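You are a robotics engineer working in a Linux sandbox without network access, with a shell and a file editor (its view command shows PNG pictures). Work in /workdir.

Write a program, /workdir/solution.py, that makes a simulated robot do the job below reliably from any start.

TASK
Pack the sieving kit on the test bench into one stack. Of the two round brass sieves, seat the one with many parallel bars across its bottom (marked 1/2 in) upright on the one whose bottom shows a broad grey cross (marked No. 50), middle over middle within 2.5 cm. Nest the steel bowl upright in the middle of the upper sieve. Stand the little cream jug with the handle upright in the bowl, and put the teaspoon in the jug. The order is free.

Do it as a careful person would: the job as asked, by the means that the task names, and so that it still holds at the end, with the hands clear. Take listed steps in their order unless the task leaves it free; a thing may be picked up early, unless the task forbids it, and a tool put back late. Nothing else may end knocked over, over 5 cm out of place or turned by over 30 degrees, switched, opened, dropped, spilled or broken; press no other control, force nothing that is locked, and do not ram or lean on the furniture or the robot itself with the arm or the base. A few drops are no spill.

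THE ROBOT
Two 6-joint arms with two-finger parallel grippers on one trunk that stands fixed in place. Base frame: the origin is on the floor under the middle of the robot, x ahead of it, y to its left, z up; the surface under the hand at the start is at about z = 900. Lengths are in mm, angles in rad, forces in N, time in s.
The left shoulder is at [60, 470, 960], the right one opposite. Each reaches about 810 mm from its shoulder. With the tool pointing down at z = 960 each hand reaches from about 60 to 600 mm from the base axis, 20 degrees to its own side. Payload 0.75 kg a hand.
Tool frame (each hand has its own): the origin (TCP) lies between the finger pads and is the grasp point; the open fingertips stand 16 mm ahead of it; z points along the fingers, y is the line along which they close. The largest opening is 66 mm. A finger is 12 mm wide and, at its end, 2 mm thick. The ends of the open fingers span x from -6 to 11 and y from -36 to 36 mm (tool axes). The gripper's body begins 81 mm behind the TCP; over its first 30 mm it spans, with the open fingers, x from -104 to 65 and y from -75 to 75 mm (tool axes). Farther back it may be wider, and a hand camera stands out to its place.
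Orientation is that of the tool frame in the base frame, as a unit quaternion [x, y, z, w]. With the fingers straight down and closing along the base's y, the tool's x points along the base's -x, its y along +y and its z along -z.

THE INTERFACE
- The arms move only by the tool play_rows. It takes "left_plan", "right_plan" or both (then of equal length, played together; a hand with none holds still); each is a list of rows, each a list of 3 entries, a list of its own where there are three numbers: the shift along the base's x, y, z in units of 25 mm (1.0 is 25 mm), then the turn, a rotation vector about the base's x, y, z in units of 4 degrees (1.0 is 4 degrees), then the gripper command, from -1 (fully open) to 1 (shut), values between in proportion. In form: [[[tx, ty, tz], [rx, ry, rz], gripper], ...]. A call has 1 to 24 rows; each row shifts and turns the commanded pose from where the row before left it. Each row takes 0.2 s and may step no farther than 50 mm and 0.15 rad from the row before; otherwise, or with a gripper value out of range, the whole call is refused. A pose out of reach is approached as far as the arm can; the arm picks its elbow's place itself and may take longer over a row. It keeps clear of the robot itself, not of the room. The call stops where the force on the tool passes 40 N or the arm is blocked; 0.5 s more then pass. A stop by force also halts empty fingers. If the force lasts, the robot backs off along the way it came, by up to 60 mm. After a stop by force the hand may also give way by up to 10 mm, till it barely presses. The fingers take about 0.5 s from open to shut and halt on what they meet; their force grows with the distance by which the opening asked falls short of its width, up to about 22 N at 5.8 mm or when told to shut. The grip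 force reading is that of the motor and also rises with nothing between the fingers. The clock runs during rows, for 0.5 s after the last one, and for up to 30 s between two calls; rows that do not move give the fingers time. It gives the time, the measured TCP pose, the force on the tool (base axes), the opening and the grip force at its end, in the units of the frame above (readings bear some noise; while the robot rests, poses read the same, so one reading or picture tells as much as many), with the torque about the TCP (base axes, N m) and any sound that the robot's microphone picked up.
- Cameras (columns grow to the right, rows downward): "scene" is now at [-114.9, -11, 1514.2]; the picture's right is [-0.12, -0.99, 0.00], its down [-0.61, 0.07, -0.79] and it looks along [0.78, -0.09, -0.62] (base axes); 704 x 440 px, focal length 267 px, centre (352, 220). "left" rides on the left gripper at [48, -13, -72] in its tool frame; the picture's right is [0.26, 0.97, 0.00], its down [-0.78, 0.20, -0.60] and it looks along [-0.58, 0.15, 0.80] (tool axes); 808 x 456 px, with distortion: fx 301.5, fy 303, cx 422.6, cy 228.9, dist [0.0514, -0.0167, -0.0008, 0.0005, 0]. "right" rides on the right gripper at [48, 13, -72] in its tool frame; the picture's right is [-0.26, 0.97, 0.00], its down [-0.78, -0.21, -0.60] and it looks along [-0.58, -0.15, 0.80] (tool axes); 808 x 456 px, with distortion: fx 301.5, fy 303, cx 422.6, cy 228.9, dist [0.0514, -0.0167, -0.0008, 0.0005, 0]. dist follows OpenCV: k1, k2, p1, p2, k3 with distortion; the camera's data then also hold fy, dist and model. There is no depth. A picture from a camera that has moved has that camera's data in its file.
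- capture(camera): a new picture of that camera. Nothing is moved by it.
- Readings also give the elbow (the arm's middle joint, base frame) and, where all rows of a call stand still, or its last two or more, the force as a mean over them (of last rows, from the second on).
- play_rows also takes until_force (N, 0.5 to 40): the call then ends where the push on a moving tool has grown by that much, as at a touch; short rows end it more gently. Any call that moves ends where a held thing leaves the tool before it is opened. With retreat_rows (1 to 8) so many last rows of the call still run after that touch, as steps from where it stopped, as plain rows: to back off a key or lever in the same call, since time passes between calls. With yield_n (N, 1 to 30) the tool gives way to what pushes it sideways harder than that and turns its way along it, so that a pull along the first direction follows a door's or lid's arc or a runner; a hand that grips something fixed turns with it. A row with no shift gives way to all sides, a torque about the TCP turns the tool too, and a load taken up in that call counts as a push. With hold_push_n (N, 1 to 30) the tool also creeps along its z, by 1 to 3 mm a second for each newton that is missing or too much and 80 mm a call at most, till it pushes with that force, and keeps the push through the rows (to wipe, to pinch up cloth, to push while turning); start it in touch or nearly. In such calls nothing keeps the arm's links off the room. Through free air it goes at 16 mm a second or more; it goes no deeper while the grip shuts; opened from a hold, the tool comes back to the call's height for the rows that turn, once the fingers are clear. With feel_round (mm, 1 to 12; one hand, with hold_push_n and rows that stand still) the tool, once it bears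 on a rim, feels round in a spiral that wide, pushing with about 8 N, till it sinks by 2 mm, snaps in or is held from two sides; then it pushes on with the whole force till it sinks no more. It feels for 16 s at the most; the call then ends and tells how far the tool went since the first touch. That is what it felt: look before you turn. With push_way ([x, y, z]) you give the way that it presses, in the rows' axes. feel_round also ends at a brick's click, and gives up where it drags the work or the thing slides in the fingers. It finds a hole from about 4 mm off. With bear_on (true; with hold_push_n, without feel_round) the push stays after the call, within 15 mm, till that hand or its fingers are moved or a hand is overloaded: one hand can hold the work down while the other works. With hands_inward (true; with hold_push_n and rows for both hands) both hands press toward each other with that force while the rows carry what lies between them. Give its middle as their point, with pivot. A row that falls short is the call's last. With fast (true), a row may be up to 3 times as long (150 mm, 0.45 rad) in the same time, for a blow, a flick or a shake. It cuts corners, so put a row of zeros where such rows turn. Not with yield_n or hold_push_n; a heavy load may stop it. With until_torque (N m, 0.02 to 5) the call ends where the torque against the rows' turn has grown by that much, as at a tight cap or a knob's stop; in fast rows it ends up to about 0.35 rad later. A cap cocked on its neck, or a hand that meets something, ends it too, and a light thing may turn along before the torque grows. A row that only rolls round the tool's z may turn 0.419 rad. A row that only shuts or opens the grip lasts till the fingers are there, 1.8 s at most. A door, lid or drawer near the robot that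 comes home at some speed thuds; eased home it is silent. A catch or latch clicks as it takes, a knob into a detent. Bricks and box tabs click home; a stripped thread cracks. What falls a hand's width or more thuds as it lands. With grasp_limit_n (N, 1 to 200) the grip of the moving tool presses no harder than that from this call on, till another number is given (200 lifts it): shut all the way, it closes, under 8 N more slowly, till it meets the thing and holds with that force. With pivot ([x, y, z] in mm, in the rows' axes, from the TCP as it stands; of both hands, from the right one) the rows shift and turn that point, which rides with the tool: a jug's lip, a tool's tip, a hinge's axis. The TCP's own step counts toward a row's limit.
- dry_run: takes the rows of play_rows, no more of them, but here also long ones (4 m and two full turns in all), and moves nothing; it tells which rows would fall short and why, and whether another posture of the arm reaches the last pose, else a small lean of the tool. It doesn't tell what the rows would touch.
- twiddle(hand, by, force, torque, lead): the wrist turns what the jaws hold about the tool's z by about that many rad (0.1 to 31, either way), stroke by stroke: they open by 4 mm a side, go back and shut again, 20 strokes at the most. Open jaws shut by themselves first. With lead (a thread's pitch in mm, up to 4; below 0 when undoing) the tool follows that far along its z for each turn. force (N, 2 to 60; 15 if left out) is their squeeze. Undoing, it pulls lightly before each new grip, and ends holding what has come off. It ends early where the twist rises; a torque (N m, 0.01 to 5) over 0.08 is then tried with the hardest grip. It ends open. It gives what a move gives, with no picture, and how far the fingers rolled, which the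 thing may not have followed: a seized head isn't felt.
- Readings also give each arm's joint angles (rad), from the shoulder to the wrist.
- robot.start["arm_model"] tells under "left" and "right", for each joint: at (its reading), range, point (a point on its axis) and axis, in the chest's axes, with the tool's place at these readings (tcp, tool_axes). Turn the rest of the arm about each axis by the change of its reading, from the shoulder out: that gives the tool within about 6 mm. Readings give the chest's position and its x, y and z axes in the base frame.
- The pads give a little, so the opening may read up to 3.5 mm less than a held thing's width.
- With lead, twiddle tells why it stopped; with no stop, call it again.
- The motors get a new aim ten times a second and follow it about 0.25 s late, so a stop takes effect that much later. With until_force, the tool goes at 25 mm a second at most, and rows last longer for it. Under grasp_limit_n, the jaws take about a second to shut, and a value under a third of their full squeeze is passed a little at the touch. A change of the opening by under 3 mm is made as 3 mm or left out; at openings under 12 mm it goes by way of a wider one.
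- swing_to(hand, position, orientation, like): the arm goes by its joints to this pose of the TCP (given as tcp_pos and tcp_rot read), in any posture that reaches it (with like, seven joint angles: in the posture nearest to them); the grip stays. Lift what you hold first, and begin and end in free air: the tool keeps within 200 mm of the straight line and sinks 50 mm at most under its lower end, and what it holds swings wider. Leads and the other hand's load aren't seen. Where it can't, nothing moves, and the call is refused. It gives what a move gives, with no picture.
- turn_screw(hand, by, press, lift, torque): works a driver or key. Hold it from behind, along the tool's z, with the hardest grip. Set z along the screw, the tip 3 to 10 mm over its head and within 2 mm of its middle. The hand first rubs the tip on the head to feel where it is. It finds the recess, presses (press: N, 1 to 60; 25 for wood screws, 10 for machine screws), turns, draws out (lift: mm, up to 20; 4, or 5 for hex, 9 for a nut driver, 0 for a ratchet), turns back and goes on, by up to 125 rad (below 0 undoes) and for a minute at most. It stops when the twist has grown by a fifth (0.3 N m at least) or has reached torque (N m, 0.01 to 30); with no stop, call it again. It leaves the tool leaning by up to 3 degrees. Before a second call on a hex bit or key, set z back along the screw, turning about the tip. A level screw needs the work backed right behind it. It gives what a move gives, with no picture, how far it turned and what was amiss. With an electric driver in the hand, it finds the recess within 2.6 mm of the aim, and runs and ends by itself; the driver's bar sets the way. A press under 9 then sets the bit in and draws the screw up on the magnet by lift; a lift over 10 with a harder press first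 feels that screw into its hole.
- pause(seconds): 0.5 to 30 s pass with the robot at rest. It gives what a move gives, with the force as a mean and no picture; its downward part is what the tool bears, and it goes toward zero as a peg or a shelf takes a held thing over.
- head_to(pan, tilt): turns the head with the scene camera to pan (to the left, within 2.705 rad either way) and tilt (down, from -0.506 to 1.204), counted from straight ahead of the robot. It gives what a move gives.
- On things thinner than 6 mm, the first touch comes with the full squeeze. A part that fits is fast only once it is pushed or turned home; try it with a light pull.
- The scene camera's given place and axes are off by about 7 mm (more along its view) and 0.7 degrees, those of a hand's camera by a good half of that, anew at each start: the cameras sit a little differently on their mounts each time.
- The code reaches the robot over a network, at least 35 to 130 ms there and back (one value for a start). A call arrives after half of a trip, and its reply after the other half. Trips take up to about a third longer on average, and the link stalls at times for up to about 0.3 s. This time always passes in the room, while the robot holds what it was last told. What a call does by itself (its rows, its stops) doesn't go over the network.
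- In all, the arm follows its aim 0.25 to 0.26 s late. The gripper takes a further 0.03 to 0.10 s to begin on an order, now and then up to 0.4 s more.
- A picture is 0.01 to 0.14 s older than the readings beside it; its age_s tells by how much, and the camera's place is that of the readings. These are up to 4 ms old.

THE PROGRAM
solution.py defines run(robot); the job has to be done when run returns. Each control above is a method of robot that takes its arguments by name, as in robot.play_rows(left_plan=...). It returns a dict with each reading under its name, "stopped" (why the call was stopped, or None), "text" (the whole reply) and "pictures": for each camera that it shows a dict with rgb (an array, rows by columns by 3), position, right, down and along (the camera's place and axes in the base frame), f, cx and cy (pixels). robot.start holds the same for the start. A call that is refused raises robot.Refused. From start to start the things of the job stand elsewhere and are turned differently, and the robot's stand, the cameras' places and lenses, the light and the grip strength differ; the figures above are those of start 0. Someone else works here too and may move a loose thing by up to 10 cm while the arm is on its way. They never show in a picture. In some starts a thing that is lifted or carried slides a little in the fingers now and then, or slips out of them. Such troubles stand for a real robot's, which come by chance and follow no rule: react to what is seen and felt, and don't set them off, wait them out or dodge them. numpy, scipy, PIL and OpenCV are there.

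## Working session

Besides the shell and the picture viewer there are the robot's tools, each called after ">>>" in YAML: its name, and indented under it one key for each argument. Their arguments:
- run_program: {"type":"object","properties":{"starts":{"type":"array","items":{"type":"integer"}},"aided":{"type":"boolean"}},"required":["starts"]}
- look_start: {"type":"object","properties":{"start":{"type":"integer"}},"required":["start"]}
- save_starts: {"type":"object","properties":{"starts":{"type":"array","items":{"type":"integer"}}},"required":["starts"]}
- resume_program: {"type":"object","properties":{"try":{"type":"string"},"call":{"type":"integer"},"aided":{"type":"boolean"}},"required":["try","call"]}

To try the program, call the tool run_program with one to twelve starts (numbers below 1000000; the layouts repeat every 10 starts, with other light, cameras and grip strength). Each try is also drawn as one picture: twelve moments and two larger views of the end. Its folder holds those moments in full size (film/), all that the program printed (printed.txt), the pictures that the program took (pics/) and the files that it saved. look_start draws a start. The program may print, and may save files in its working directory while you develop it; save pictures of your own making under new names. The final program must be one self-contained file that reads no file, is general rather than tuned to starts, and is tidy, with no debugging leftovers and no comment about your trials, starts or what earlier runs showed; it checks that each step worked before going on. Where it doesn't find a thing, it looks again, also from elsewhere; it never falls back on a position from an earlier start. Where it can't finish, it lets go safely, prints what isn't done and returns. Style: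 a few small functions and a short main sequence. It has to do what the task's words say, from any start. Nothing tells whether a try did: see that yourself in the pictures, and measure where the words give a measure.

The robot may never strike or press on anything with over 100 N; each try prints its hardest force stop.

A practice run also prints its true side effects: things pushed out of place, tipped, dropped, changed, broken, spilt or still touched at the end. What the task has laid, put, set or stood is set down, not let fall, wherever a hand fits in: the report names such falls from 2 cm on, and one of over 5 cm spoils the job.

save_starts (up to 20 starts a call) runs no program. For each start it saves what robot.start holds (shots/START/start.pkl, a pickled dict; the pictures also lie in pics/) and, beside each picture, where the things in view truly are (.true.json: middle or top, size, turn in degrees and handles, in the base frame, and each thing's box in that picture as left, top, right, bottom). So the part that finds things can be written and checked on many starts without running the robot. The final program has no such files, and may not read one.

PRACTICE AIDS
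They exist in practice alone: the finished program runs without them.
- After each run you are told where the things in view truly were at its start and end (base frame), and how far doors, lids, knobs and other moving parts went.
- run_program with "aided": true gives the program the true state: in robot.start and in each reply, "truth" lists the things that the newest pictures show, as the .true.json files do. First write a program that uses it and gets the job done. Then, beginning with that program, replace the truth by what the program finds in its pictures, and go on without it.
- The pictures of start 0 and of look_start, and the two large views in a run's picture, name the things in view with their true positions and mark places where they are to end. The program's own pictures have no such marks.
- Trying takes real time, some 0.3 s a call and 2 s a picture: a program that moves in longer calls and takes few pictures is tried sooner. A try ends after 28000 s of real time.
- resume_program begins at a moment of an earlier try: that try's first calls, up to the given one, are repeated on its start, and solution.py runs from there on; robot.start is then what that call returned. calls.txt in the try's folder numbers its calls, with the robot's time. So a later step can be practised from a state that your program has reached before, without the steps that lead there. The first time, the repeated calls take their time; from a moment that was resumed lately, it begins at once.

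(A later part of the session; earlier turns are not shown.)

```bash
cd /workdir; ls; ls runs | tail -12; wc -l dev/sol.py; sed -n 1,330p dev/sol.py
```

```text
dev
pics
runs
shots
solution.py
start0
025_start53
025_start54
025_start58
026_start58
027_start58
028_start42
029_start55
029_start57
029_start58
029_start59
029_start60
029_start62
802 dev/sol.py
"""Packs the sieving kit into one stack: spoon in jug, sieve on sieve, bowl in sieve, jug in bowl.

Each round begins with a look over the bench and does the first step that is still open.
Things are found by matching their outlines to the edges in a picture: roughly with the head's camera, then
closely with the camera of the hand that takes them. The head and the free hand watch each setting down.
A pose is a thing's foot (x, y, z), its lean (about x, about y) and its heading, in mm and rad.
"""
import itertools
from collections import namedtuple
from contextlib import suppress

import cv2
import numpy as np
from scipy.spatial.transform import Rotation as Rot

BENCH = 900.0
UP = np.array([0.0, 0.0, 1.0])
DOWN = Rot.from_quat([0, 1, 0, 0])
REACH = 570.0  # comfortable distance from shoulder to wrist
WRIST = 200.0  # from wrist to TCP
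RNG = np.random.default_rng(0)


class Setback(Exception):
    """A step did not work and has to begin again with a new look."""


# Geometry

def heading(angle):
    return np.stack([np.cos(angle), np.sin(angle), 0 * angle], -1)


def bearing(vector):
    return np.arctan2(vector[1], vector[0])


def wrapped(angle):
    return (angle + np.pi) % (2 * np.pi) - np.pi


def apart(a, b):
    return np.linalg.norm(a[..., :2] - b[..., :2], axis=-1)


def upright(foot, way=0.0):
    return np.r_[foot[:3], 0, 0, way]


def raised(poses, height):
    return poses + upright(height * UP)


def leaning(poses):
    return Rot.from_rotvec(poses[..., 3:] * [1, 1, 0])


def attitude(poses):
    return leaning(poses) * Rot.from_rotvec(poses[..., 5:] * UP)


def posed(foot, turn):
    way = 2 * np.arctan2(*turn.as_quat()[2:])
    return np.r_[foot, (turn * Rot.from_rotvec(-way * UP)).as_rotvec()[:2], wrapped(way)]


def placed(points, poses):
    return points @ attitude(poses).as_matrix().transpose(0, 2, 1) + poses[:, None, :3]


def tool(yaw, tilt=0.0, lean=0.0):
    """Fingers down, closing across yaw, tilted forward along yaw and leant to its left."""
    return Rot.from_euler('ZXY', [yaw, lean, -tilt]) * DOWN


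def grid(pose, across, rises=(0,), leans=(0,), ways=(0,)):
    return pose + np.stack(np.meshgrid(across, across, rises, leans, leans, ways), -1).reshape(-1, 6)


# Pictures and outlines

def sample(image, pixels):
    flat = pixels.astype(np.float32).reshape(len(pixels), -1, 2)
    parts = [cv2.remap(image, flat[k:k + 30000], None, cv2.INTER_LINEAR) for k in range(0, len(flat), 30000)]
    return np.concatenate(parts).reshape(pixels.shape[:-1] + image.shape[2:])


def camera(picture):
    axes = np.array([picture['right'], picture['down'], picture['along']], float).T
    return np.array(picture['position'], float), axes


class View:
    """A picture with its camera, and the direction of its edges from coarse to fine."""

    def __init__(self, picture, eye, axes, blurs, hidden=()):
        self.rgb, self.eye, self.axes, self.blurs, self.hidden = picture['rgb'], eye, axes, blurs, hidden
        self.focal = np.array([picture['f'], picture.get('fy', picture['f'])])
        self.centre = np.array([picture['cx'], picture['cy']])
        self.bend = picture.get('dist', (0, 0))[:2]
        self.tone = cv2.GaussianBlur(np.sqrt(self.rgb.astype(np.float32) / 255), (0, 0), 0.7)
        self.trace(self.tone)

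    def trace(self, image):
        gx, gy = cv2.Sobel(image, -1, 1, 0) / 8, cv2.Sobel(image, -1, 0, 1) / 8
        field = np.dstack([(gx * gx - gy * gy).sum(2), (2 * gx * gy).sum(2)])
        field /= (gx * gx + gy * gy).sum(2, keepdims=True) + 0.02 ** 2
        for points in self.hidden:
            cv2.fillConvexPoly(field, cv2.convexHull(self.pixels(points).astype(np.int32)), (0, 0))
        coarse, medium, fine, stripes = (cv2.GaussianBlur(field, (0, 0), blur) for blur in self.blurs)
        self.edges = [coarse - stripes, medium - stripes, fine]

    def pixels(self, points):
        local = (points - self.eye) @ self.axes
        flat = local[..., :2] / np.maximum(local[..., 2:], 1)
        r2 = np.minimum((flat * flat).sum(-1, keepdims=True), 3)
        return flat * (1 + self.bend[0] * r2 + self.bend[1] * r2 * r2) * self.focal + self.centre

    def beside(self, points, place):
        """How far the points lie from the line of sight to a place."""
        return np.linalg.norm(np.cross(points - place, place - self.eye), axis=-1) / np.linalg.norm(place - self.eye)

    def along(self, lines, level):
        """For each piece of the lines, how clearly an edge runs along it (-1 to 1)."""
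        uv = self.pixels(lines)
        du, dv = np.moveaxis(np.diff(uv, axis=-2), -1, 0)
        edge = sample(self.edges[level], (uv[..., 1:, :] + uv[..., :-1, :]) / 2)
        return (edge[..., 0] * (dv * dv - du * du) - edge[..., 1] * 2 * du * dv) / (du * du + dv * dv + 1e-6)


def head_view(robot):
    picture = robot.capture(camera='scene')['pictures']['scene']
    return View(picture, *camera(picture), (2, 1.2, 0.7, 8))


class Vessel:
    """A round thing, given by its radius over its height; its outline is the rim, two flanks and the foot.

    Flanks and foot count by the given weight, and more where they are seen from the side.
    The level is the foot's height in the finished stack.
    """
    swivel = 0

    def __init__(self, name, profile, flanks, level, wall=0):
        z, r = np.array(profile, float).T
        self.name, self.flanks, self.level, self.wall = name, flanks, level, wall
        self.height, self.rim, self.radius = z[-1], r[-1], r.max()
        self.z = np.linspace(0, self.height, 11)
        self.r = np.interp(self.z, z, r)
        self.slope = np.gradient(self.r, self.z)

    def match(self, view, poses, level):
        turn = leaning(poses).as_matrix()
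        eye = np.einsum('nji,nj->ni', turn, view.eye - poses[:, :3])
        near, distance = np.arctan2(eye[:, 1:2], eye[:, :1]), np.hypot(eye[:, :1], eye[:, 1:2])
        graze = (self.r + self.slope * (eye[:, 2:] - self.z)) / distance
        half = np.arccos(np.clip(graze, -1, 1))
        sides = self.flanks + np.maximum(2.4 - 6 * np.abs(eye[:, 2:] - self.height) / distance, 0)
        flank = (np.abs(graze[:, 1:]) < 1) * sides * self.height / self.rim
        curves = [(near + np.linspace(-np.pi, np.pi, 49), self.rim - self.wall, self.height, np.ones((1, 48))),
                  (near + half, self.r, self.z, flank), (near - half, self.r, self.z, flank),
                  (near + half[:, :1] * np.linspace(-1, 1, 17), self.r[0], 0, half[:, :1] * sides * np.ones(16))]
        if self.wall:
            curves.append((near + np.pi * np.linspace(0.5, 1.5, 25), self.rim, self.height, np.ones((1, 24))))
        total = weight = 0
        for angle, r, z, share in curves:
            points = heading(angle) * np.reshape(r, (-1, 1)) + UP * np.reshape(z, (-1, 1))
            total = total + (view.along(points @ turn.transpose(0, 2, 1) + poses[:, None, :3], level) * share).sum(1)
            weight = weight + share.sum(1)
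        return total / weight


def stroke(start, end, side, count):
    return np.c_[np.linspace(start, end, count), np.full(count, side), np.full(count, 7)]


def oval(length, width, angles):
    return np.c_[46 + length * np.cos(angles), width * np.sin(angles), np.full(len(angles), 9)]


class Spoon:
    """The teaspoon, or the part of it behind a given point. Lying flat, its foot is under its middle."""
    name, swivel = 'teaspoon', 0.04
    edge = np.array([(19, 2.1, 13), (10, 1.8, 12), (2, 1.8, 10), (-6, 2, 9), (-14, 2.3, 8), (-22, 2.7, 7), (-30, 3.1, 6),
                     (-38, 3.5, 6), (-46, 3.8, 5), (-55, 4.2, 5), (-63, 4.2, 4), (-68, 3.1, 3), (-70, 0, 3)])
    middle, size = np.array([46, 0, 5.5]), np.array([24, 14.5, 5.5])  # of the scoop

    def __init__(self, behind):
        edge = self.edge[self.edge[:, 0] < behind]
        self.handle, self.whole = np.r_[edge, edge[-2::-1] * [1, -1, 1]], behind > self.middle[0]

    def scoop(self, eye):
        ray = (eye - self.middle) / self.size
        across = np.cross(ray, [1, 0, 0])
        axes = [axis / np.linalg.norm(axis) for axis in (np.cross(across, ray), across, ray)]
        return self.middle + self.size * (heading(np.linspace(-2.9, 2.9, 25)) @ axes)

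    def match(self, view, poses, level):
        parts = [self.handle, self.scoop(attitude(poses[0]).inv().apply(view.eye - poses[0, :3]))][:1 + self.whole]
        scores = [view.along(placed(part, poses), level).mean(1) for part in parts]
        return (np.mean(scores, 0) + np.min(scores, 0)) / 2


class LyingSpoon(Spoon):
    """On the bench the handle has the same grey on both sides, which tells it from the wall of a sieve."""

    def match(self, view, poses, level):
        sides = np.array([sample(view.tone, view.pixels(placed(stroke(-66, 10, side, 8), poses))) for side in (12, -12)])
        warmth = sides[..., :1] - sides[..., 2:]
        unlike = np.abs(sides[0] - sides[1]) / 2 + 2 * np.abs(warmth[0] - warmth[1]) + np.abs(warmth).mean(0) / 2
        return super().match(view, poses, level) - unlike.mean((1, 2))


CROSS = Vessel('No. 50 sieve', [(0, 100), (52, 100)], flanks=1.5, level=0)
BARS = Vessel('1/2 in sieve', [(0, 100), (52, 100)], flanks=0.7, level=52)
BOWL = Vessel('bowl', [(0, 50), (6, 58), (61, 77.5)], flanks=0.2, level=56)
JUG = Vessel('jug', [(0, 26), (4, 28.5), (30, 31.7), (43, 31.5), (75, 27)], flanks=1, level=58, wall=2.5)
SPOON, HANDLE, LYING = Spoon(behind=70), Spoon(behind=-10), LyingSpoon(behind=70)
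STACK = [(BARS, CROSS), (BOWL, BARS), (JUG, BOWL)]


# Finding things

def climb(score, start, spread, count=250, rounds=15):
    """Cross-entropy search for the best score(trials, level), from coarse edges to fine ones."""
    best = mean = start
    cov = np.diag(np.square(spread))
    for k in range(rounds):
        trials = RNG.multivariate_normal(mean, cov, count)
        trials[0] = best
        scores = score(trials, 3 * k // rounds)
        elite = trials[np.argsort(-scores)[:count // 10]]
        best, mean, cov = elite[0], elite.mean(0), 0.3 * cov + 0.7 * np.cov(elite.T)
    return best, scores.max()


def peaks(poses, scores, count, distance):
    found = []
    while len(found) < count and len(poses):
        found.append(poses[scores.argmax()])
        keep = np.linalg.norm(poses[:, :3] - found[-1][:3], axis=1) > distance
        poses, scores = poses[keep], scores[keep]
    return found


def promising(score, poses, level):
    scores = np.concatenate([score(poses[k:k + 5000], level) for k in range(0, len(poses), 5000)])
    return peaks(poses, scores, 8, 10)


def best_fit(score, poses, spread):
    """Tries all the poses, refines the most promising ones and gives the best with its score."""
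    return max((climb(score, start, spread) for start in promising(score, poses, 0)), key=lambda fit: fit[1])


def accepted(shape, pose, quality, least=0.2):
    if quality < least:
        raise Setback(f'the {shape.name} is not to be seen')
    return pose


def find(views, shape, guess, reach, stray=15, rise=8, lean=0.05, ways=(0,), least=0.2):
    """The pose within reach of the guess that fits the views best; stray, rise and lean are the guess's doubt."""
    def score(poses, level):
        doubt = np.square((poses - guess)[:, :5] / [stray, stray, rise, lean, lean])
        penalty = 0.1 * np.tanh(doubt[:, :2].sum(1) / 20) + 0.005 * doubt[:, 2:].sum(1)
        return np.mean([shape.match(view, poses, level) for view in views], 0) - penalty

    rises, leans = ([-1.5 * doubt, 0, 1.5 * doubt] if doubt > small else [0] for doubt, small in ((rise, 5), (lean, 0.05)))
    poses = grid(guess, np.arange(-reach, reach + 1, 4 if len(leans) == 1 else 6), rises, leans, ways)
    return accepted(shape, *best_fit(score, poses, [5, 5, rise, lean, lean, shape.swivel]), least)


def bench_places(step, where, margin):
    poses = grid(upright(BENCH * UP), np.arange(-515, 610, step))
    poses = poses[(poses[:, 0] > 300) & (poses[:, 1] < 390)]
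    for shape, pose in where.items():
        poses = poses[apart(poses, pose) > shape.radius + margin]
    return poses


def stack_places(middle, level):
    poses = grid(upright(np.r_[middle[:2], BENCH + level]), np.arange(-30, 31, 5))
    return poses[apart(poses, middle) < 31]


def scan(view, shape, places):
    """The best of these places for the shape, with its score; those toward the bench's crowded back count less."""
    starts = promising(lambda poses, level: shape.match(view, poses, level), places, 1)
    poses = np.concatenate([grid(start, np.arange(-4, 5)) for start in starts])
    rays = poses - upright(view.eye)  # it may look a little nearer or farther than it is
    scores = np.max([shape.match(view, poses + share * rays, 2) for share in (-0.03, -0.015, 0, 0.015)], 0)
    best = np.argmax(scores - poses[:, 0] / 2000)
    return poses[best], scores[best]


def floor_contrast(view, sieve):
    """How much the sieve's bottom varies in broad patches: much for the cross or the bowl, little for bare bars."""
    floor = grid(upright(4 * UP), np.arange(-96, 97, 2))[:, :3].reshape(97, 97, 3)
    ray = view.eye - sieve[:3] - floor
    seen = (apart(floor, UP) < 88) & (apart(floor + ray * 48 / ray[..., 2:], UP) < 90)
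    grey = np.log(sample(view.rgb, view.pixels(floor + sieve[:3])).mean(-1) + 5.0)
    broad = cv2.GaussianBlur(grey * seen, (0, 0), 3.5) / (cv2.GaussianBlur(1.0 * seen, (0, 0), 3.5) + 1e-6)
    return broad[seen].std()


def handle_way(view, jug):
    """The direction in which a loop of the jug's own colour stands out from it, else one in which the jug hides it."""
    body = np.median(sample(view.rgb, view.pixels(jug[:3] + 45 * UP + 10 * heading(np.arange(7.0)))), 0)
    change = np.log((view.rgb + 8.0) / (body + 8))
    cream = np.exp(-(np.minimum(change.mean(2), 0) / 0.45) ** 2 - ((change[..., 0] - change[..., 2]) / 0.15) ** 2)
    loop = np.array([(38, 0, 60), (45, 0, 60), (51, 0, 55), (54, 0, 46), (54, 0, 36), (53, 0, 26), (46, 0, 20)])
    poses = grid(upright(jug), [0], ways=np.radians(np.arange(0, 360, 5)))
    points = placed(loop, poses)
    seen = sample(cream, view.pixels(points))
    stands_out = (seen - np.maximum(np.roll(seen, 4, 0), np.roll(seen, -4, 0))).clip(0) - 0.2
    clear = np.min([view.beside(points, jug[:3] + height * UP) for height in (25, 42, 58)], 0) > 38
    return poses[(stands_out * clear).sum(1).argmax(), 5]


def scan_sieves(view):
    """Both sieves with their scores, be they side by side or one on the other."""
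    bench = bench_places(5, {}, 0)
    first, upper = scan(view, BARS, bench), scan(view, BARS, raised(bench, BARS.level))
    second = scan(view, CROSS, bench_places(5, {BARS: first[0]}, 85))
    lower = scan(view, CROSS, stack_places(upper[0], 0))
    if upper[1] + lower[1] > first[1] + second[1]:
        return lower, upper
    return sorted([first, second], key=lambda fit: -floor_contrast(view, fit[0]))
```

```bash
cd /workdir; sed -n 330,900p dev/sol.py
```

```text
def scan_vessels(view):
    """Where the four vessels stand, on the bench or on the stack."""
    where = {shape: accepted(shape, *fit) for shape, fit in zip((CROSS, BARS), scan_sieves(view))}
    filled = where[BARS][2] > BENCH + 1 and floor_contrast(view, where[BARS]) > 0.2
    for shape in (JUG, BOWL):
        loose = scan(view, shape, bench_places(5, where, shape.radius - 25))
        nested = scan(view, shape, stack_places(where[BARS], shape.level))
        where[shape] = accepted(shape, *(nested if filled and nested[1] > loose[1] - 0.15 else loose))
    where[JUG][5] = handle_way(view, where[JUG])
    return where


def scan_spoon(view, where):
    """Likely places of the spoon: a line and an oval that are lighter or warmer than the plain bench round them."""
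    ground = np.log(cv2.medianBlur(view.rgb, 21) + np.float32(8))
    change = np.log(cv2.GaussianBlur(view.rgb.astype(np.float32), (0, 0), 0.5) + 8) - ground
    warmth = cv2.GaussianBlur(change[..., 0] - change[..., 2], (0, 0), 0.7)
    shine = np.clip(np.maximum(change.mean(2) / 0.25, warmth / 0.15), 0, 1)
    marks = np.maximum(shine, np.clip(-change.mean(2) / 0.4, 0, 1))
    scoop = np.r_[oval(17, 10, np.linspace(0, 5.65, 10)), stroke(36, 56, 0, 3)]
    around = np.r_[stroke(-66, 10, 13, 8), stroke(-66, 10, -13, 8), stroke(-100, -82, 0, 3),
                   oval(35, 24, np.linspace(-2.2, 2.2, 11))]
    places, found = bench_places(3.5, where, 8), []
    places = places[places[:, 0] > min(pose[0] - shape.radius for shape, pose in where.items()) - 15]
    for way in np.radians(np.arange(0, 360, 5)):
        def seen(image, points, poses):
            return sample(image, view.pixels(placed(points, upright(0 * UP, way)[None]) + poses[:, None, :3]))

        line = seen(shine, stroke(-66, 18, 0, 12), places).mean(1)
        best = np.argsort(-line)[:1500]
        poses = places[best] + upright(0 * UP, way)
        shade = seen(ground, around, poses)
        uneven = np.abs(shade - np.median(shade, 1, keepdims=True)).mean((1, 2))
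        scores = line[best] + seen(shine, scoop, poses).mean(1) - 2 * seen(marks, around, poses).mean(1) - 2 * uneven
        found.append(np.c_[poses, scores][np.argsort(-scores)[:100]])
    found = np.concatenate(found)
    return peaks(found[:, :6], found[:, 6], 3, 60)


def seated(pose, base):
    return pose[2] > base[2] + 1 and apart(pose, base) < 20


def spoon_stands(changes, jug):
    """Whether a handle that leans out over the jug's rim has come into the picture."""
    poses = []
    for way, slope, roll in itertools.product(np.arange(0, 6.2, 0.15), (1.1, 1.2, 1.3), np.arange(0, 6.2, 0.785)):
        turn = Rot.from_euler('ZYX', [way, slope, roll])
        poses.append(posed(jug[:3] + JUG.height * UP - 21 * heading(way) - turn.apply([-10, 0, 8]), turn))
    spread = [3, 3, 1, 0.04, 0.04, 0.04]
    return best_fit(lambda trials, level: HANDLE.match(changes, trials, level), np.array(poses), spread)[1] > 0.33


# The arms

class Arm:
    """One arm with its hand camera. Its pictures correct the camera's seat and the tool's read pose (shift, skew)."""
    finger = np.array([(16.1, 42.9, -12.5), (9.8, 33, 14.8), (0, 33, 14.8), (-13.9, 37, -22.5)])
    finger_bulk = np.array([(12, -1, 17), (-2, -1, 17), (20, 12, -12), (26, 60, -45), (-24, 2, -45), (-24, 60, -45)])

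    def __init__(self, robot, name, readings):
        self.robot, self.name, self.readings = robot, name, readings
        self.shoulder = np.array([60, 470 if name == 'left' else -470, 960.0])
        self.opening, self.load, self.shift, self.skew = 66, None, np.zeros(3), Rot.identity()
        self.seat, self.finger_edges = np.zeros(3), []
        self.calibrate(robot.start['pictures'][name])

    @property
    def at(self):
        return self.shift + self.readings[self.name + '_tcp_pos']

    @property
    def turn(self):
        return self.skew * Rot.from_quat(self.readings[self.name + '_tcp_rot'])

    @property
    def gap(self):
        return self.readings[self.name + '_finger_gap']

    @property
    def held(self):
        """The pose of the thing in the fingers."""
        return posed(self.at + self.turn.apply(self.load[0]), self.turn * self.load[1])

    @held.setter
    def held(self, pose):
        self.load = self.turn.inv().apply(pose[:3] - self.at), self.turn.inv() * attitude(pose)

    def hides(self, view, pose):
        wrist = self.at - self.turn.apply(WRIST * UP)
        links = np.r_[np.linspace(self.at, wrist, 9)[2:], np.linspace(wrist, self.readings[self.name + '_elbow'], 9)]
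        return view.beside(links, pose[:3] + 40 * UP).min() < 70

    def yaw(self, at, turn):
        """The tool's yaw, counted so that the wrist never rolls through its end stop."""
        out = bearing(at - self.shoulder)
        return out + wrapped(bearing(turn.apply([0, 1, 0])) - np.pi / 2 - out)

    def path(self, to, turn, step):
        swing = (self.yaw(to, turn) - self.yaw(self.at, self.turn)) * UP
        slant = (Rot.from_rotvec(-swing) * turn * self.turn.inv()).as_rotvec()
        count = 1 + int(max(np.linalg.norm(to - self.at) / step, (abs(swing[2]) + np.linalg.norm(slant)) / 0.14))
        shares = np.linspace(0, 1, count + 1)[:, None]
        turns = Rot.from_rotvec(shares * swing) * Rot.from_rotvec(shares * slant)
        spins = self.skew.inv().apply((turns[1:] * turns[:-1].inv()).as_rotvec(degrees=True))
        return [[list((to - self.at) / count / 25), list(spin / 4), 1 - self.opening / 33] for spin in spins]

    def play(self, rows, **options):
        for k in range(0, len(rows), 24):
            self.readings.update(self.robot.play_rows(**{self.name + '_plan': rows[k:k + 24]}, **options))
            if self.readings['stopped']:
                raise Setback(self.readings['stopped'])

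    def go(self, to, turn=None, within=np.inf, step=35, opening=None):
        """Moves straight, and makes up for what the soft joints leave undone till it is within so many mm."""
        turn = self.turn if turn is None else turn
        self.opening = self.opening if opening is None else opening
        for _ in range(4):
            self.play(self.path(to, turn, step))
            if np.linalg.norm(to - self.at) < within and (turn * self.turn.inv()).magnitude() < within / 100:
                return

    def bring(self, pose, **options):
        """Moves the held thing to this pose."""
        turn = attitude(pose) * self.load[1].inv()
        self.go(pose[:3] - turn.apply(self.load[0]), turn, **options)
        if self.gap < 1:
            raise Setback('the fingers are empty')

    def rest(self, rows, opening=None, **options):
        self.opening = self.opening if opening is None else opening
        self.play([[[0, 0, 0], [0, 0, 0], 1 - self.opening / 33]] * rows, **options)

    def touch_down(self):
        """Sinks until the tool, or what it holds, bears on something."""
        self.rest(14, hold_push_n=5, push_way=[0, 0, -1])

    def park(self):
        home, self.shift = self.shoulder + [190, 0, 200], np.zeros(3)
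        if self.at[2] < 1070:
            self.go(np.r_[self.at[:2], 1090])
        if apart(self.at, home) > 30:
            self.go(home, DOWN, step=45, opening=66)

    def view(self, picture, seat, hidden=()):
        eye, axes = camera(picture)
        eye = self.at + self.skew.apply(eye + self.shift - self.at) + self.turn.apply(seat)
        return View(picture, eye, self.skew.as_matrix() @ axes, (6, 3, 1.2, 18), hidden)

    def calibrate(self, picture):
        """Finds the camera's seat from the open fingers' outline, which stays put from picture to picture."""
        view = self.view(picture, np.zeros(3))
        self.finger_edges.append(view.edges)
        view.edges = np.mean(self.finger_edges, 0)
        steps = np.r_[np.linspace(0, 1, 13, False), np.linspace(1, 2, 6, False), np.linspace(2, 3, 14)]
        edge = np.stack([np.interp(steps, range(4), axis) for axis in self.finger.T], -1)
        outline, axes = np.stack([edge, edge * [1, -1, 1]]), self.turn.as_matrix().T

        def score(seats, level):
            return view.along((outline - seats[:, None, None]) @ axes + self.at, level).mean((1, 2))

        self.seat = max((climb(score, start, [5, 5, 5]) for start in (self.seat, 0 * UP)), key=lambda fit: fit[1])[0]

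    def look(self):
        picture = self.robot.capture(camera=self.name)['pictures'][self.name]
        if self.gap > 64 and len(self.finger_edges) < 4:
            self.calibrate(picture)
        bulk = self.finger_bulk + [0, self.gap / 2, 0]
        return self.view(picture, self.seat, [self.at + self.turn.apply(bulk * [1, side, 1]) for side in (1, -1)])

    def sight(self, shape, pose, reach, **doubt):
        """Finds a standing vessel, and corrects the readings so that they have it upright at this pose."""
        seen = find([self.look()], shape, upright(pose), reach, **doubt)
        level = leaning(seen).inv()
        if (level * self.skew).magnitude() > 0.25:
            raise Setback(f'the {shape.name} does not stand upright')
        self.skew = level * self.skew
        self.shift = self.shift + pose[:3] - self.at - level.apply(seen[:3] - self.at)


def follow(views, shape, pose):
    """Where a standing vessel is now, should someone have moved it."""
    return find(views, shape, pose, 108, stray=3, rise=0.1, lean=0.001)


def unmoved(views, shape, pose):
    now = follow(views, shape, pose)
    if apart(now, pose) > 15:
        raise Setback(f'the {shape.name} has been moved')
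    return now


class Watch:
    """The head's camera and the free hand's camera, brought into agreement on the vessel that takes a thing."""

    def __init__(self, arm, shape, pose):
        self.arm, self.shape, self.pose = arm, shape, pose
        self.empty = self.aim()

    def aim(self):
        way = bearing(self.pose[:3] - self.arm.shoulder)
        squint = np.copysign(0.17, self.arm.shoulder[1])
        self.arm.go(np.r_[self.pose[:2], BENCH + 230] - 280 * heading(way), tool(way - squint, 0.4), within=20)
        view = head_view(self.arm.robot)
        self.pose = follow([view], self.shape, self.pose)
        rise, lean = (3, 0.005) if self.shape is JUG else (10, 0.06)
        self.arm.sight(self.shape, self.pose, 60, stray=25, rise=rise, lean=lean, least=0.35)
        return view

    def look(self, changes_only=False):
        """Both views, once it is sure that the vessel still stands where it stood."""
        views = [head_view(self.arm.robot), self.arm.look()]
        self.pose = unmoved(views, self.shape, self.pose)
        if changes_only:
            views[0].trace(views[0].tone - self.empty.tone)
        return views

    def place(self, fit, height=0):
        """The pose that fit stands for, which is counted from the vessel's foot."""
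        return raised(upright(self.pose) + fit, height)


# Choosing a grip

class Grip(namedtuple('Grip', 'offset tilt lean opening')):
    """How a hand holds a thing: the TCP's offset from its foot (forward, left, up) and the tool's slant."""

    def pose(self, foot, yaw):
        return foot[:3] + Rot.from_rotvec(yaw * UP).apply(self.offset), tool(yaw, self.tilt, self.lean)


def rim_grips(radius, height, lean, opening):
    return [Grip((0, side * radius, height), tilt, -side * lean, opening)
            for side, tilt in itertools.product((1, -1), np.radians([0, 15, 30, 42]))]


# The jug is safest with its belly in the fingers; a tilted tool reaches farther, but the bowl's rim keeps it higher.
GRIPS = {BARS: rim_grips(99, 30, 0.17, 40), BOWL: rim_grips(74, 53, 0.31, 36),
         JUG: [Grip((-1, 0, height), np.radians(tilt), 0, 66)
               for tilt, height in ((25, 28), (30, 32), (35, 39), (40, 46), (45, 51), (50, 56))]}


def obstacles(where, but):
    """The other things as upright cylinders: the middle of each top, and its radius."""
    tops = {shape: [(pose[:3] + shape.height * UP, shape.radius)] for shape, pose in where.items() if shape is not but}
    return sum(tops.values(), [(where[JUG][:3] + 46 * heading(where[JUG][5]) + 62 * UP, 10)])


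def awkwardness(arm, grip, foot, yaw, rise, near):
    """A cost for stretching, twisting, coming from the bench's crowded back, or nearing the obstacles."""
    at, turn = grip.pose(foot, yaw)
    half = grip.opening / 2
    hull = np.array([(5, half + 3, 15), (12, half + 10, -5), (-8, half + 10, -5), (18, half + 18, -25),
                     (-15, half + 18, -25), (27, half + 27, -55), (-27, half + 27, -55), (28, 77, -81), (-28, 77, -81),
                     (28, 40, -81), (-28, 40, -81), (28, 0, -81), (-28, 0, -81), (62, 20, -72), (-115, 30, -100)])
    points = at + turn.apply(np.r_[hull, hull * [1, -1, 1]])
    depth = max([0] + [np.minimum(radius - apart(points, top), top[2] - points[:, 2]).max() + 8 for top, radius in near])
    stretch = np.linalg.norm(at + rise * UP - turn.apply(WRIST * UP) - arm.shoulder - arm.shift) - REACH
    twist = wrapped(yaw - bearing(at - arm.shoulder))
    behind = (at[0] - foot[0] + apart(at, foot)) / 30
    strain = max(stretch / 4, stretch - 18, 0) + twist ** 2 / 2 + twist ** 6 / 50
    return depth / 2 + strain + behind + 3 * grip.tilt + grip.offset[2] / 5


def plan(arm, shape, where, goal, carry):
    """The best grip, with the yaws for taking the vessel and for setting it down; no finger may meet the jug's handle."""
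    def best_yaw(grip, foot, near=(), handle=0):
        return min((awkwardness(arm, grip, foot, yaw, carry - foot[2], near) + handle * np.sin(yaw - foot[5]) ** 12, yaw)
                   for yaw in np.radians(np.arange(-180, 180, 10)))

    near, handle = obstacles(where, but=shape), 24 if shape is JUG else 0
    options = [(best_yaw(grip, where[shape], near, handle), best_yaw(grip, goal), grip) for grip in GRIPS[shape]]
    take, put, grip = min(options, key=lambda option: option[0][0] + option[1][0])
    return grip, take[1], put[1]


# The steps

def come_down(arm, at, turn):
    arm.go(at + 50 * UP, turn)
    arm.go(at, turn, within=12)


def approach(arm, shape, pose, yaw, tilt):
    """Looks at a vessel from nearby, and brings the arm into agreement with the head's camera on it."""
    back, height = (120 * np.sin(tilt), 45 + 120 * np.cos(tilt)) if shape is JUG else (85 + 100 * tilt, 170)
    come_down(arm, pose[:3] - back * heading(yaw) + height * UP, tool(yaw, tilt))
    view = head_view(arm.robot)
    if not arm.hides(view, pose):
        unmoved([view], shape, pose)
    arm.sight(shape, pose, 60, stray=25, rise=10, lean=0.06, least=0.35)


def close_on(arm, shape, pose, narrowest, widest):
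    arm.rest(4, opening=0)
    if not narrowest < arm.gap < widest:
        raise Setback(f'the fingers missed the {shape.name}')
    arm.held = pose


def take_vessel(arm, shape, pose, grip, yaw):
    approach(arm, shape, pose, yaw, grip.tilt)
    at, turn = grip.pose(pose, yaw)
    ready = (93 - grip.offset[2]) / np.cos(grip.tilt) if shape is JUG else 45
    arm.go(at - turn.apply((ready + 10 if shape is JUG else 100) * UP), turn, within=10)
    arm.sight(shape, pose, 28, stray=10, rise=4, lean=0.015)
    for share, within in ((1, 3 if shape is JUG else 6), (0.65, np.inf), (0.3, np.inf), (0, 6)):
        arm.go(at - turn.apply(share * ready * UP), turn, within, step=12, opening=grip.opening)
    close_on(arm, shape, pose, *((52, 65) if shape is JUG else (1, 10)))


def spoon_grip(arm, spoon):
    """The TCP, yaw and tilt for a pinch on the broad part of the handle, with the scoop behind the fingers."""
    at = np.r_[spoon[:2], BENCH + 17] - 40 * heading(spoon[5])
    out = bearing(at - arm.shoulder)
    twist = np.clip(wrapped(spoon[5] + np.pi - out), -2.8, 2.8)
    return at, out + twist, np.interp(apart(at, arm.shoulder), (560, 630), (0.25, 0.55)) * np.cos(twist)


def take_spoon(arm, pose):
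    at, yaw, tilt = spoon_grip(arm, pose)
    turn = tool(yaw, 1.7 * tilt)
    come_down(arm, pose[:3] - turn.apply([-48, 0, 143]), turn)
    pose = find([arm.look()], LYING, pose, 108, rise=4, lean=0.01, ways=np.radians(np.arange(-16, 17, 4)), least=0.12)
    at, yaw, tilt = spoon_grip(arm, pose)
    arm.go(at + 85 * UP, tool(yaw, tilt), opening=28)
    arm.go(at + 35 * UP, tool(yaw, tilt), within=6, step=15)
    across = heading(pose[5] + np.pi / 2)
    flat = upright(np.r_[pose[:2], BENCH], pose[5])
    seen = find([arm.look()], HANDLE, flat, 12, stray=6, rise=0.5, lean=0.001, least=0.45)
    at, yaw, tilt = spoon_grip(arm, upright(pose[:3] + across * ((seen - pose)[:3] @ across), seen[5]))
    arm.go(at + 22 * UP, tool(yaw, tilt), within=4, opening=24)
    arm.go(at + 12 * UP, tool(yaw, tilt))
    arm.touch_down()
    arm.go(np.r_[at[:2], arm.at[2]], tool(yaw, tilt))
    arm.touch_down()
    close_on(arm, SPOON, upright(arm.at - 40 * heading(yaw) - 16 * UP, yaw + np.pi), 4, 11)


def lift(arm, height):
    arm.bring(np.r_[arm.held[:2], height, arm.held[3:]], within=15, step=15)


def let_go(arm, way=UP):
    arm.rest(3, opening=min(arm.gap + 22, 66))
    arm.load, start, turn = None, arm.at, arm.turn
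    for distance in (30, 75):
        arm.go(start + distance * way, turn, step=15)


def deliver(arm, watch, carry, lower):
    """Lifts the held thing and lowers it into place, anew after a setback; failing that, puts it back."""
    origin = arm.held
    for attempt in range(4):
        try:
            lift(arm, carry)
            if attempt:
                watch.aim()
            return lower()
        except Setback as setback:
            if arm.gap < 1:
                raise
            print(f'Lifting again: {setback}')
    lift(arm, carry)
    for height in (carry - origin[2], 40, 15):
        arm.bring(raised(origin, height), step=20)
    raise Setback(f'the {watch.shape.name} would not take the thing')


def lower_spoon(arm, watch, fit):
    for height in (115, 92):
        arm.bring(watch.place(fit, height), within=8, step=20)
        arm.held = find(watch.look(changes_only=True), SPOON, arm.held, 28, stray=8)
    arm.bring(watch.place(fit, 85), within=4)
    for height in (60, 30, 0):
        arm.bring(watch.place(fit, height), step=12)
    if np.linalg.norm((find(watch.look(changes_only=True), HANDLE, arm.held, 16, stray=5) - watch.place(fit))[:3]) > 25:
        raise Setback('the teaspoon has not gone into the jug')


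def lower_vessel(arm, watch, shape, fit):
    near = dict(reach=32, stray=5 if shape is JUG else 10, least=0.16)
    wide = near if shape is JUG else dict(reach=42, stray=15, rise=10, lean=0.1)
    top = arm.held[2] - watch.place(fit)[2]
    for heights, doubt in (((top,), wide), ((top / 2 + 15, 30), near)):
        for height in heights:
            arm.bring(watch.place(fit, height), step=15)
        arm.held = find(watch.look(), shape, arm.held, **doubt)
    arm.bring(watch.place(fit, 15), step=12)
    arm.touch_down()
    arm.held = find(watch.look(), shape, arm.held, **near)
    if np.linalg.norm((arm.held - watch.place(fit))[:3]) > 10:
        raise Setback(f'the {shape.name} does not sit in the middle')


def put_spoon(arm, watcher, where, spoon):
    sieve = BARS if where[BARS][2] > BENCH + 1 else CROSS
    Watch(watcher, sieve, where[sieve])  # levels the watcher, for which the jug is too small
    watch = Watch(watcher, JUG, where[JUG])
    yaw = bearing(watch.pose[:3] - arm.shoulder) + 0.4
    approach(arm, JUG, watch.pose, yaw, np.interp(apart(watch.pose, arm.shoulder), (540, 660), (0.4, 0.85)))
    take_spoon(arm, spoon)
    fit = np.r_[15 * heading(yaw) + 78 * UP, 1.36 * heading(yaw - np.pi / 2)[:2], yaw + np.pi]
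    deliver(arm, watch, watch.pose[2] + 130, lambda: lower_spoon(arm, watch, fit))
    let_go(arm, -arm.turn.apply(UP))
    arm.park()
    return spoon_stands(watch.look(changes_only=True)[0], watch.pose)


def stack(arm, watcher, where, shape, base):
    watch = Watch(watcher, base, where[base])
    carry = BENCH + {BARS: 90, BOWL: 160, JUG: 145}[shape]
    seat = upright((shape.level - base.level) * UP)
    arm.shift = watcher.shift  # a first guess at how the head's camera is off
    grip, take, put = plan(arm, shape, where, watch.place(seat), carry)
    take_vessel(arm, shape, where[shape], grip, take)
    way = arm.held[5] + put - take
    fit = seat + upright((-4 if shape is JUG else 0) * heading(way), way)
    deliver(arm, watch, carry, lambda: lower_vessel(arm, watch, shape, fit))
    let_go(arm)


def withdraw(arm):
    """Sets down whatever the hand holds, lets go and parks."""
    height = np.inf
    while arm.load and arm.gap > 1 and arm.at[2] < height - 5:
        height = arm.at[2]
        arm.touch_down()
    if arm.opening == 0:
        let_go(arm)
    arm.park()


def survey(robot, arms, misses):
    """A view of the whole bench with the hands clear; after each miss it is taken from elsewhere."""
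    for arm in arms:
        withdraw(arm)
    robot.head_to(pan=[-0.1, -0.3, 0.1][misses % 3], tilt=0.8)
    return head_view(robot)


def nearest_first(arms, pose):
    return sorted(arms, key=lambda arm: apart(arm.shoulder, pose))


def run(robot):
    readings = dict(robot.start)
    arms = [Arm(robot, name, readings) for name in ('left', 'right')]
    steps, spoon_in, spoon_tries, misses = STACK, False, 0, 0
    for _ in range(20):
        try:
            view = survey(robot, arms, misses)
            where = scan_vessels(view)
            steps = [(shape, base) for shape, base in STACK if not seated(where[shape], where[base])]
            if not spoon_in and spoon_tries < (4 if steps else 10):
                spoon_tries += 1
                spoon = scan_spoon(view, where)[misses // 4 % 3]
                spoon_in = put_spoon(*nearest_first(arms, spoon), where, spoon)
            elif steps:
                stack(*nearest_first(arms, where[steps[0][0]]), where, *steps[0])
            else:
                break
            misses = 0
        except (Setback, robot.Refused) as setback:
            print(f'Looking again: {setback}')
            misses += 1
    for arm in arms:
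        with suppress(Setback, robot.Refused):
            withdraw(arm)
    for shape, base in steps + [(SPOON, JUG)] * (not spoon_in):
        print(f'Not done: the {shape.name} has not been seen in the {base.name}')
```

```bash
cd /workdir; cat dev/spy.py; cat dev/wrap.py; ls runs; ls runs/029_start59; ls runs/029_start59/pics | head -80 | tr '\n' ' '
```

```text
"""dev only: runs sol.run with logging patched in"""
import sys, traceback, pickle, numpy as np, cv2, sol, dv
from tap import Tap
R=None; VIEWS=[]; FINDS=[]; LAST={}
def truth(shape,near):
    key={'No':'sieve','1/':'sieve','bo':'weighing bowl','ju':'jug','te':'teaspoon'}[shape.name[:2]]
    T=[t for t in (R.truth or []) if key in t['name']]
    if not T: return None
    def foot(t):
        c=np.array(t['centre'],float)
        if key=='teaspoon': return c
        c[2]-=t['size'][2]/2
        if key=='jug': c-=13.5*sol.heading(np.radians(t['yaw']))
        return c
    t=min(T,key=lambda t:np.linalg.norm(foot(t)-near[:3])); return foot(t),t
def patch():
    vi=sol.View.__init__
    def init(s,picture,eye,axes,blurs,hidden=()):
        vi(s,picture,eye,axes,blurs,hidden); s.n=R.n; s.fits=[]; s.blurs=blurs; s.hidden=hidden; s.cam=R.cam; s.truth=R.truth
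    sol.View.__init__=init
    bf=sol.best_fit
    def best_fit(*a,**k):
        r=bf(*a,**k); LAST['r']=r; return r
    sol.best_fit=best_fit
    def report(kind,views,shape,guess,k):
        pose,q=LAST['r']; t=truth(shape,pose)
        p=pose[:3]+(sol.attitude(pose).apply([0,0,7]) if isinstance(shape,sol.Spoon) else 0)
        print('   ',kind,[v.cam[0]+str(v.n) for v in views],shape.name,'q%.2f'%q,pose[:3].round().astype(int),'' if guess is None else 'd%s'%(pose[:3]-guess[:3]).round().astype(int),'lean',np.degrees(pose[3:]).round().astype(int),
              '' if t is None else 'ERR %s true %s tilt %s yaw %s'%((p-t[0]).round().astype(int),t[0].round().astype(int),t[1]['tilt'],t[1]['yaw']))
        for v in views:
            v.fits.append((shape,pose))
            cv2.imwrite('v%03d%s.jpg'%(v.n,v.cam[0]),dv.overlay(v,v.fits,2 if v.cam=='scene' else 1,(170,120,540,330) if v.cam=='scene' else None,str(v.n)))
        FINDS.append(dict(kind=kind,views=[dict(n=v.n,cam=v.cam,eye=v.eye.copy(),axes=v.axes,blurs=v.blurs,hidden=v.hidden) for v in views],shape=shape.name,guess=guess,k=k,pose=pose,q=q,truth=t))
    fd=sol.find
    def find(views,shape,guess,reach,**k):
        try: return fd(views,shape,guess,reach,**k)
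        finally: report('find',views,shape,guess,dict(k,reach=reach))
    sol.find=find
    sc=sol.scan; Q={}
    def scan(view,shape,*a):
        r=sc(view,shape,*a); Q[tuple(r[0][:3])]=r[1]; print('    .scan',shape.name[:4],r[0][:3].round(),'q%.2f'%r[1]); return r
    sol.scan=scan
    sv=sol.scan_vessels
    def scan_vessels(view):
        w=sv(view)
        for shape,pose in w.items(): LAST['r']=(pose,Q[tuple(pose[:3])]); report('scan',[view],shape,None,{})
        return w
    sol.scan_vessels=scan_vessels
    sg=sol.Arm.sight
    def sight(s,*a,**k):
        sg(s,*a,**k); print('      shift',s.shift.round(),'skew',s.skew.as_rotvec(degrees=True).round(1))
    sol.Arm.sight=sight
    def loud(name,fmt=None):
        f=getattr(sol,name,None)
        if f is None: return
        def g(*a,**k):
            if fmt is None: print('==',name,[x.name for x in a if isinstance(x,(sol.Arm,sol.Vessel))])
            r=f(*a,**k)
            if fmt: print('   ',name,fmt(r))
            return r
        setattr(sol,name,g)
    loud('plan',lambda r:(r[0].offset,np.degrees([r[0].tilt,r[1],r[2]]).round()))
    loud('scan_spoon',lambda r:[(int(p[0]),int(p[1]),int(np.degrees(p[5]))) for p in r])
    ss=sol.spoon_stands
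    def stands(views,jug,*a,**k):
        r=ss(views,jug,*a,**k); report('stands',[views],sol.HANDLE,None,dict(jug=jug)); return r
    sol.spoon_stands=stands
    for n in('put_spoon','stack','let_go','survey'): loud(n)
    si=sol.Setback.__init__
    def setback(s,*a): si(s,*a); print('!! SETBACK',a); LAST.setdefault('setbacks',[]).append('#%d %s'%(R.n,str(a[0])[-60:]))
    sol.Setback.__init__=setback
def run(robot):
    global R
    R=Tap(robot)
    if len(R.start.get('pictures',{}))<3: R.start=dict(R.start,pictures={c:robot.capture(camera=c)['pictures'][c] for c in('left','right')})
    out=open('notes.txt','w',buffering=1); so=sys.stdout; sys.stdout=out; patch()
    if any('spoon' in t['name'] and t['centre'][2]>950 for t in R.truth or []): sol.put_spoon=lambda *a: True
    try: sol.run(R)
    except Exception: print('\n'.join(l for l in traceback.format_exc().split('\n') if 'File' in l or not l.startswith(' '))[-700:]); print(traceback.format_exc().split('\n')[-2][:150],file=so)
    sys.stdout=so
    if LAST.get('setbacks'): print(LAST['setbacks'])
    R.save(); pickle.dump(FINDS,open('finds.pkl','wb'))
import sys; sys.path.insert(0,'/workdir/dev')
import spy
def run(robot): spy.run(robot)
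002_start4
003_start2
004_start2
005_start0
005_start5
005_start7
006_start5
007_start5
009_start0
010_start0
011_start0
012_start0
013_start0
014_start0
015_start0
016_start0
016_start1
016_start3
017_start2
017_start4
017_start5
017_start6
017_start7
017_start8
017_start9
018_start4
018_start5
018_start6
018_start7
018_start8
019_start100
019_start103
019_start104
019_start110
019_start113
019_start114
019_start120
019_start123
020_start40
020_start41
020_start42
020_start43
020_start7
021_start42
022_start42
023_start44
023_start45
023_start46
023_start47
023_start48
024_start44
024_start48
025_start50
025_start51
025_start52
025_start53
025_start54
025_start58
026_start58
027_start58
028_start42
029_start55
029_start57
029_start58
029_start59
029_start60
029_start62
calls.txt
film
film.png
finds.pkl
log.pkl
notes.txt
pics
printed.txt
solution.py
v004s.jpg
v006s.jpg
v007l.jpg
v009s.jpg
v010l.jpg
v013s.jpg
v014r.jpg
v017r.jpg
v021r.jpg
v034s.jpg
v035l.jpg
v038s.jpg
v039l.jpg
v045s.jpg
v046l.jpg
v052s.jpg
v053l.jpg
v056s.jpg
v058s.jpg
v059r.jpg
v063s.jpg
v064l.jpg
v066l.jpg
v076s.jpg
v077r.jpg
v080s.jpg
v081r.jpg
v084s.jpg
v085r.jpg
v093s.jpg
v095s.jpg
v096l.jpg
v099s.jpg
v100r.jpg
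v102r.jpg
v111s.jpg
v112l.jpg
v115s.jpg
v116l.jpg
v119s.jpg
v120l.jpg
v127s.jpg
v129s.jpg
v130l.jpg
v133s.jpg
v134r.jpg
v137r.jpg
v147s.jpg
v148l.jpg
v151s.jpg
v152l.jpg
v155s.jpg
v156l.jpg
v163s.jpg
000_left.json 000_left.png 000_right.json 000_right.png 000_scene.json 000_scene.png 004_scene.json 004_scene.png 007_scene.json 007_scene.png 008_left.json 008_left.png 010_scene.json 010_scene.png 011_left.json 011_left.png 014_scene.json 014_scene.png 015_right.json 015_right.png 019_right.json 019_right.png 023_right.json 023_right.png 040_scene.json 040_scene.png 041_left.json 041_left.png 044_scene.json 044_scene.png 045_left.json 045_left.png 052_scene.json 052_scene.png 053_left.json 053_left.png 060_scene.json 060_scene.png 061_left.json 061_left.png 065_scene.json 065_scene.png 067_scene.json 067_scene.png 068_right.json 068_right.png 073_scene.json 073_scene.png 074_left.json 074_left.png 076_left.json 076_left.png 088_scene.json 088_scene.png 089_right.json 089_right.png 092_scene.json 092_scene.png 093_right.json 093_right.png 097_scene.json 097_scene.png 098_right.json 098_right.png 108_scene.json 108_scene.png 110_scene.json 110_scene.png 111_left.json 111_left.png 114_scene.json 114_scene.png 115_right.json 115_right.png 117_right.json 117_right.png 128_scene.json 128_scene.png 129_left.json 129_left.png 
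```

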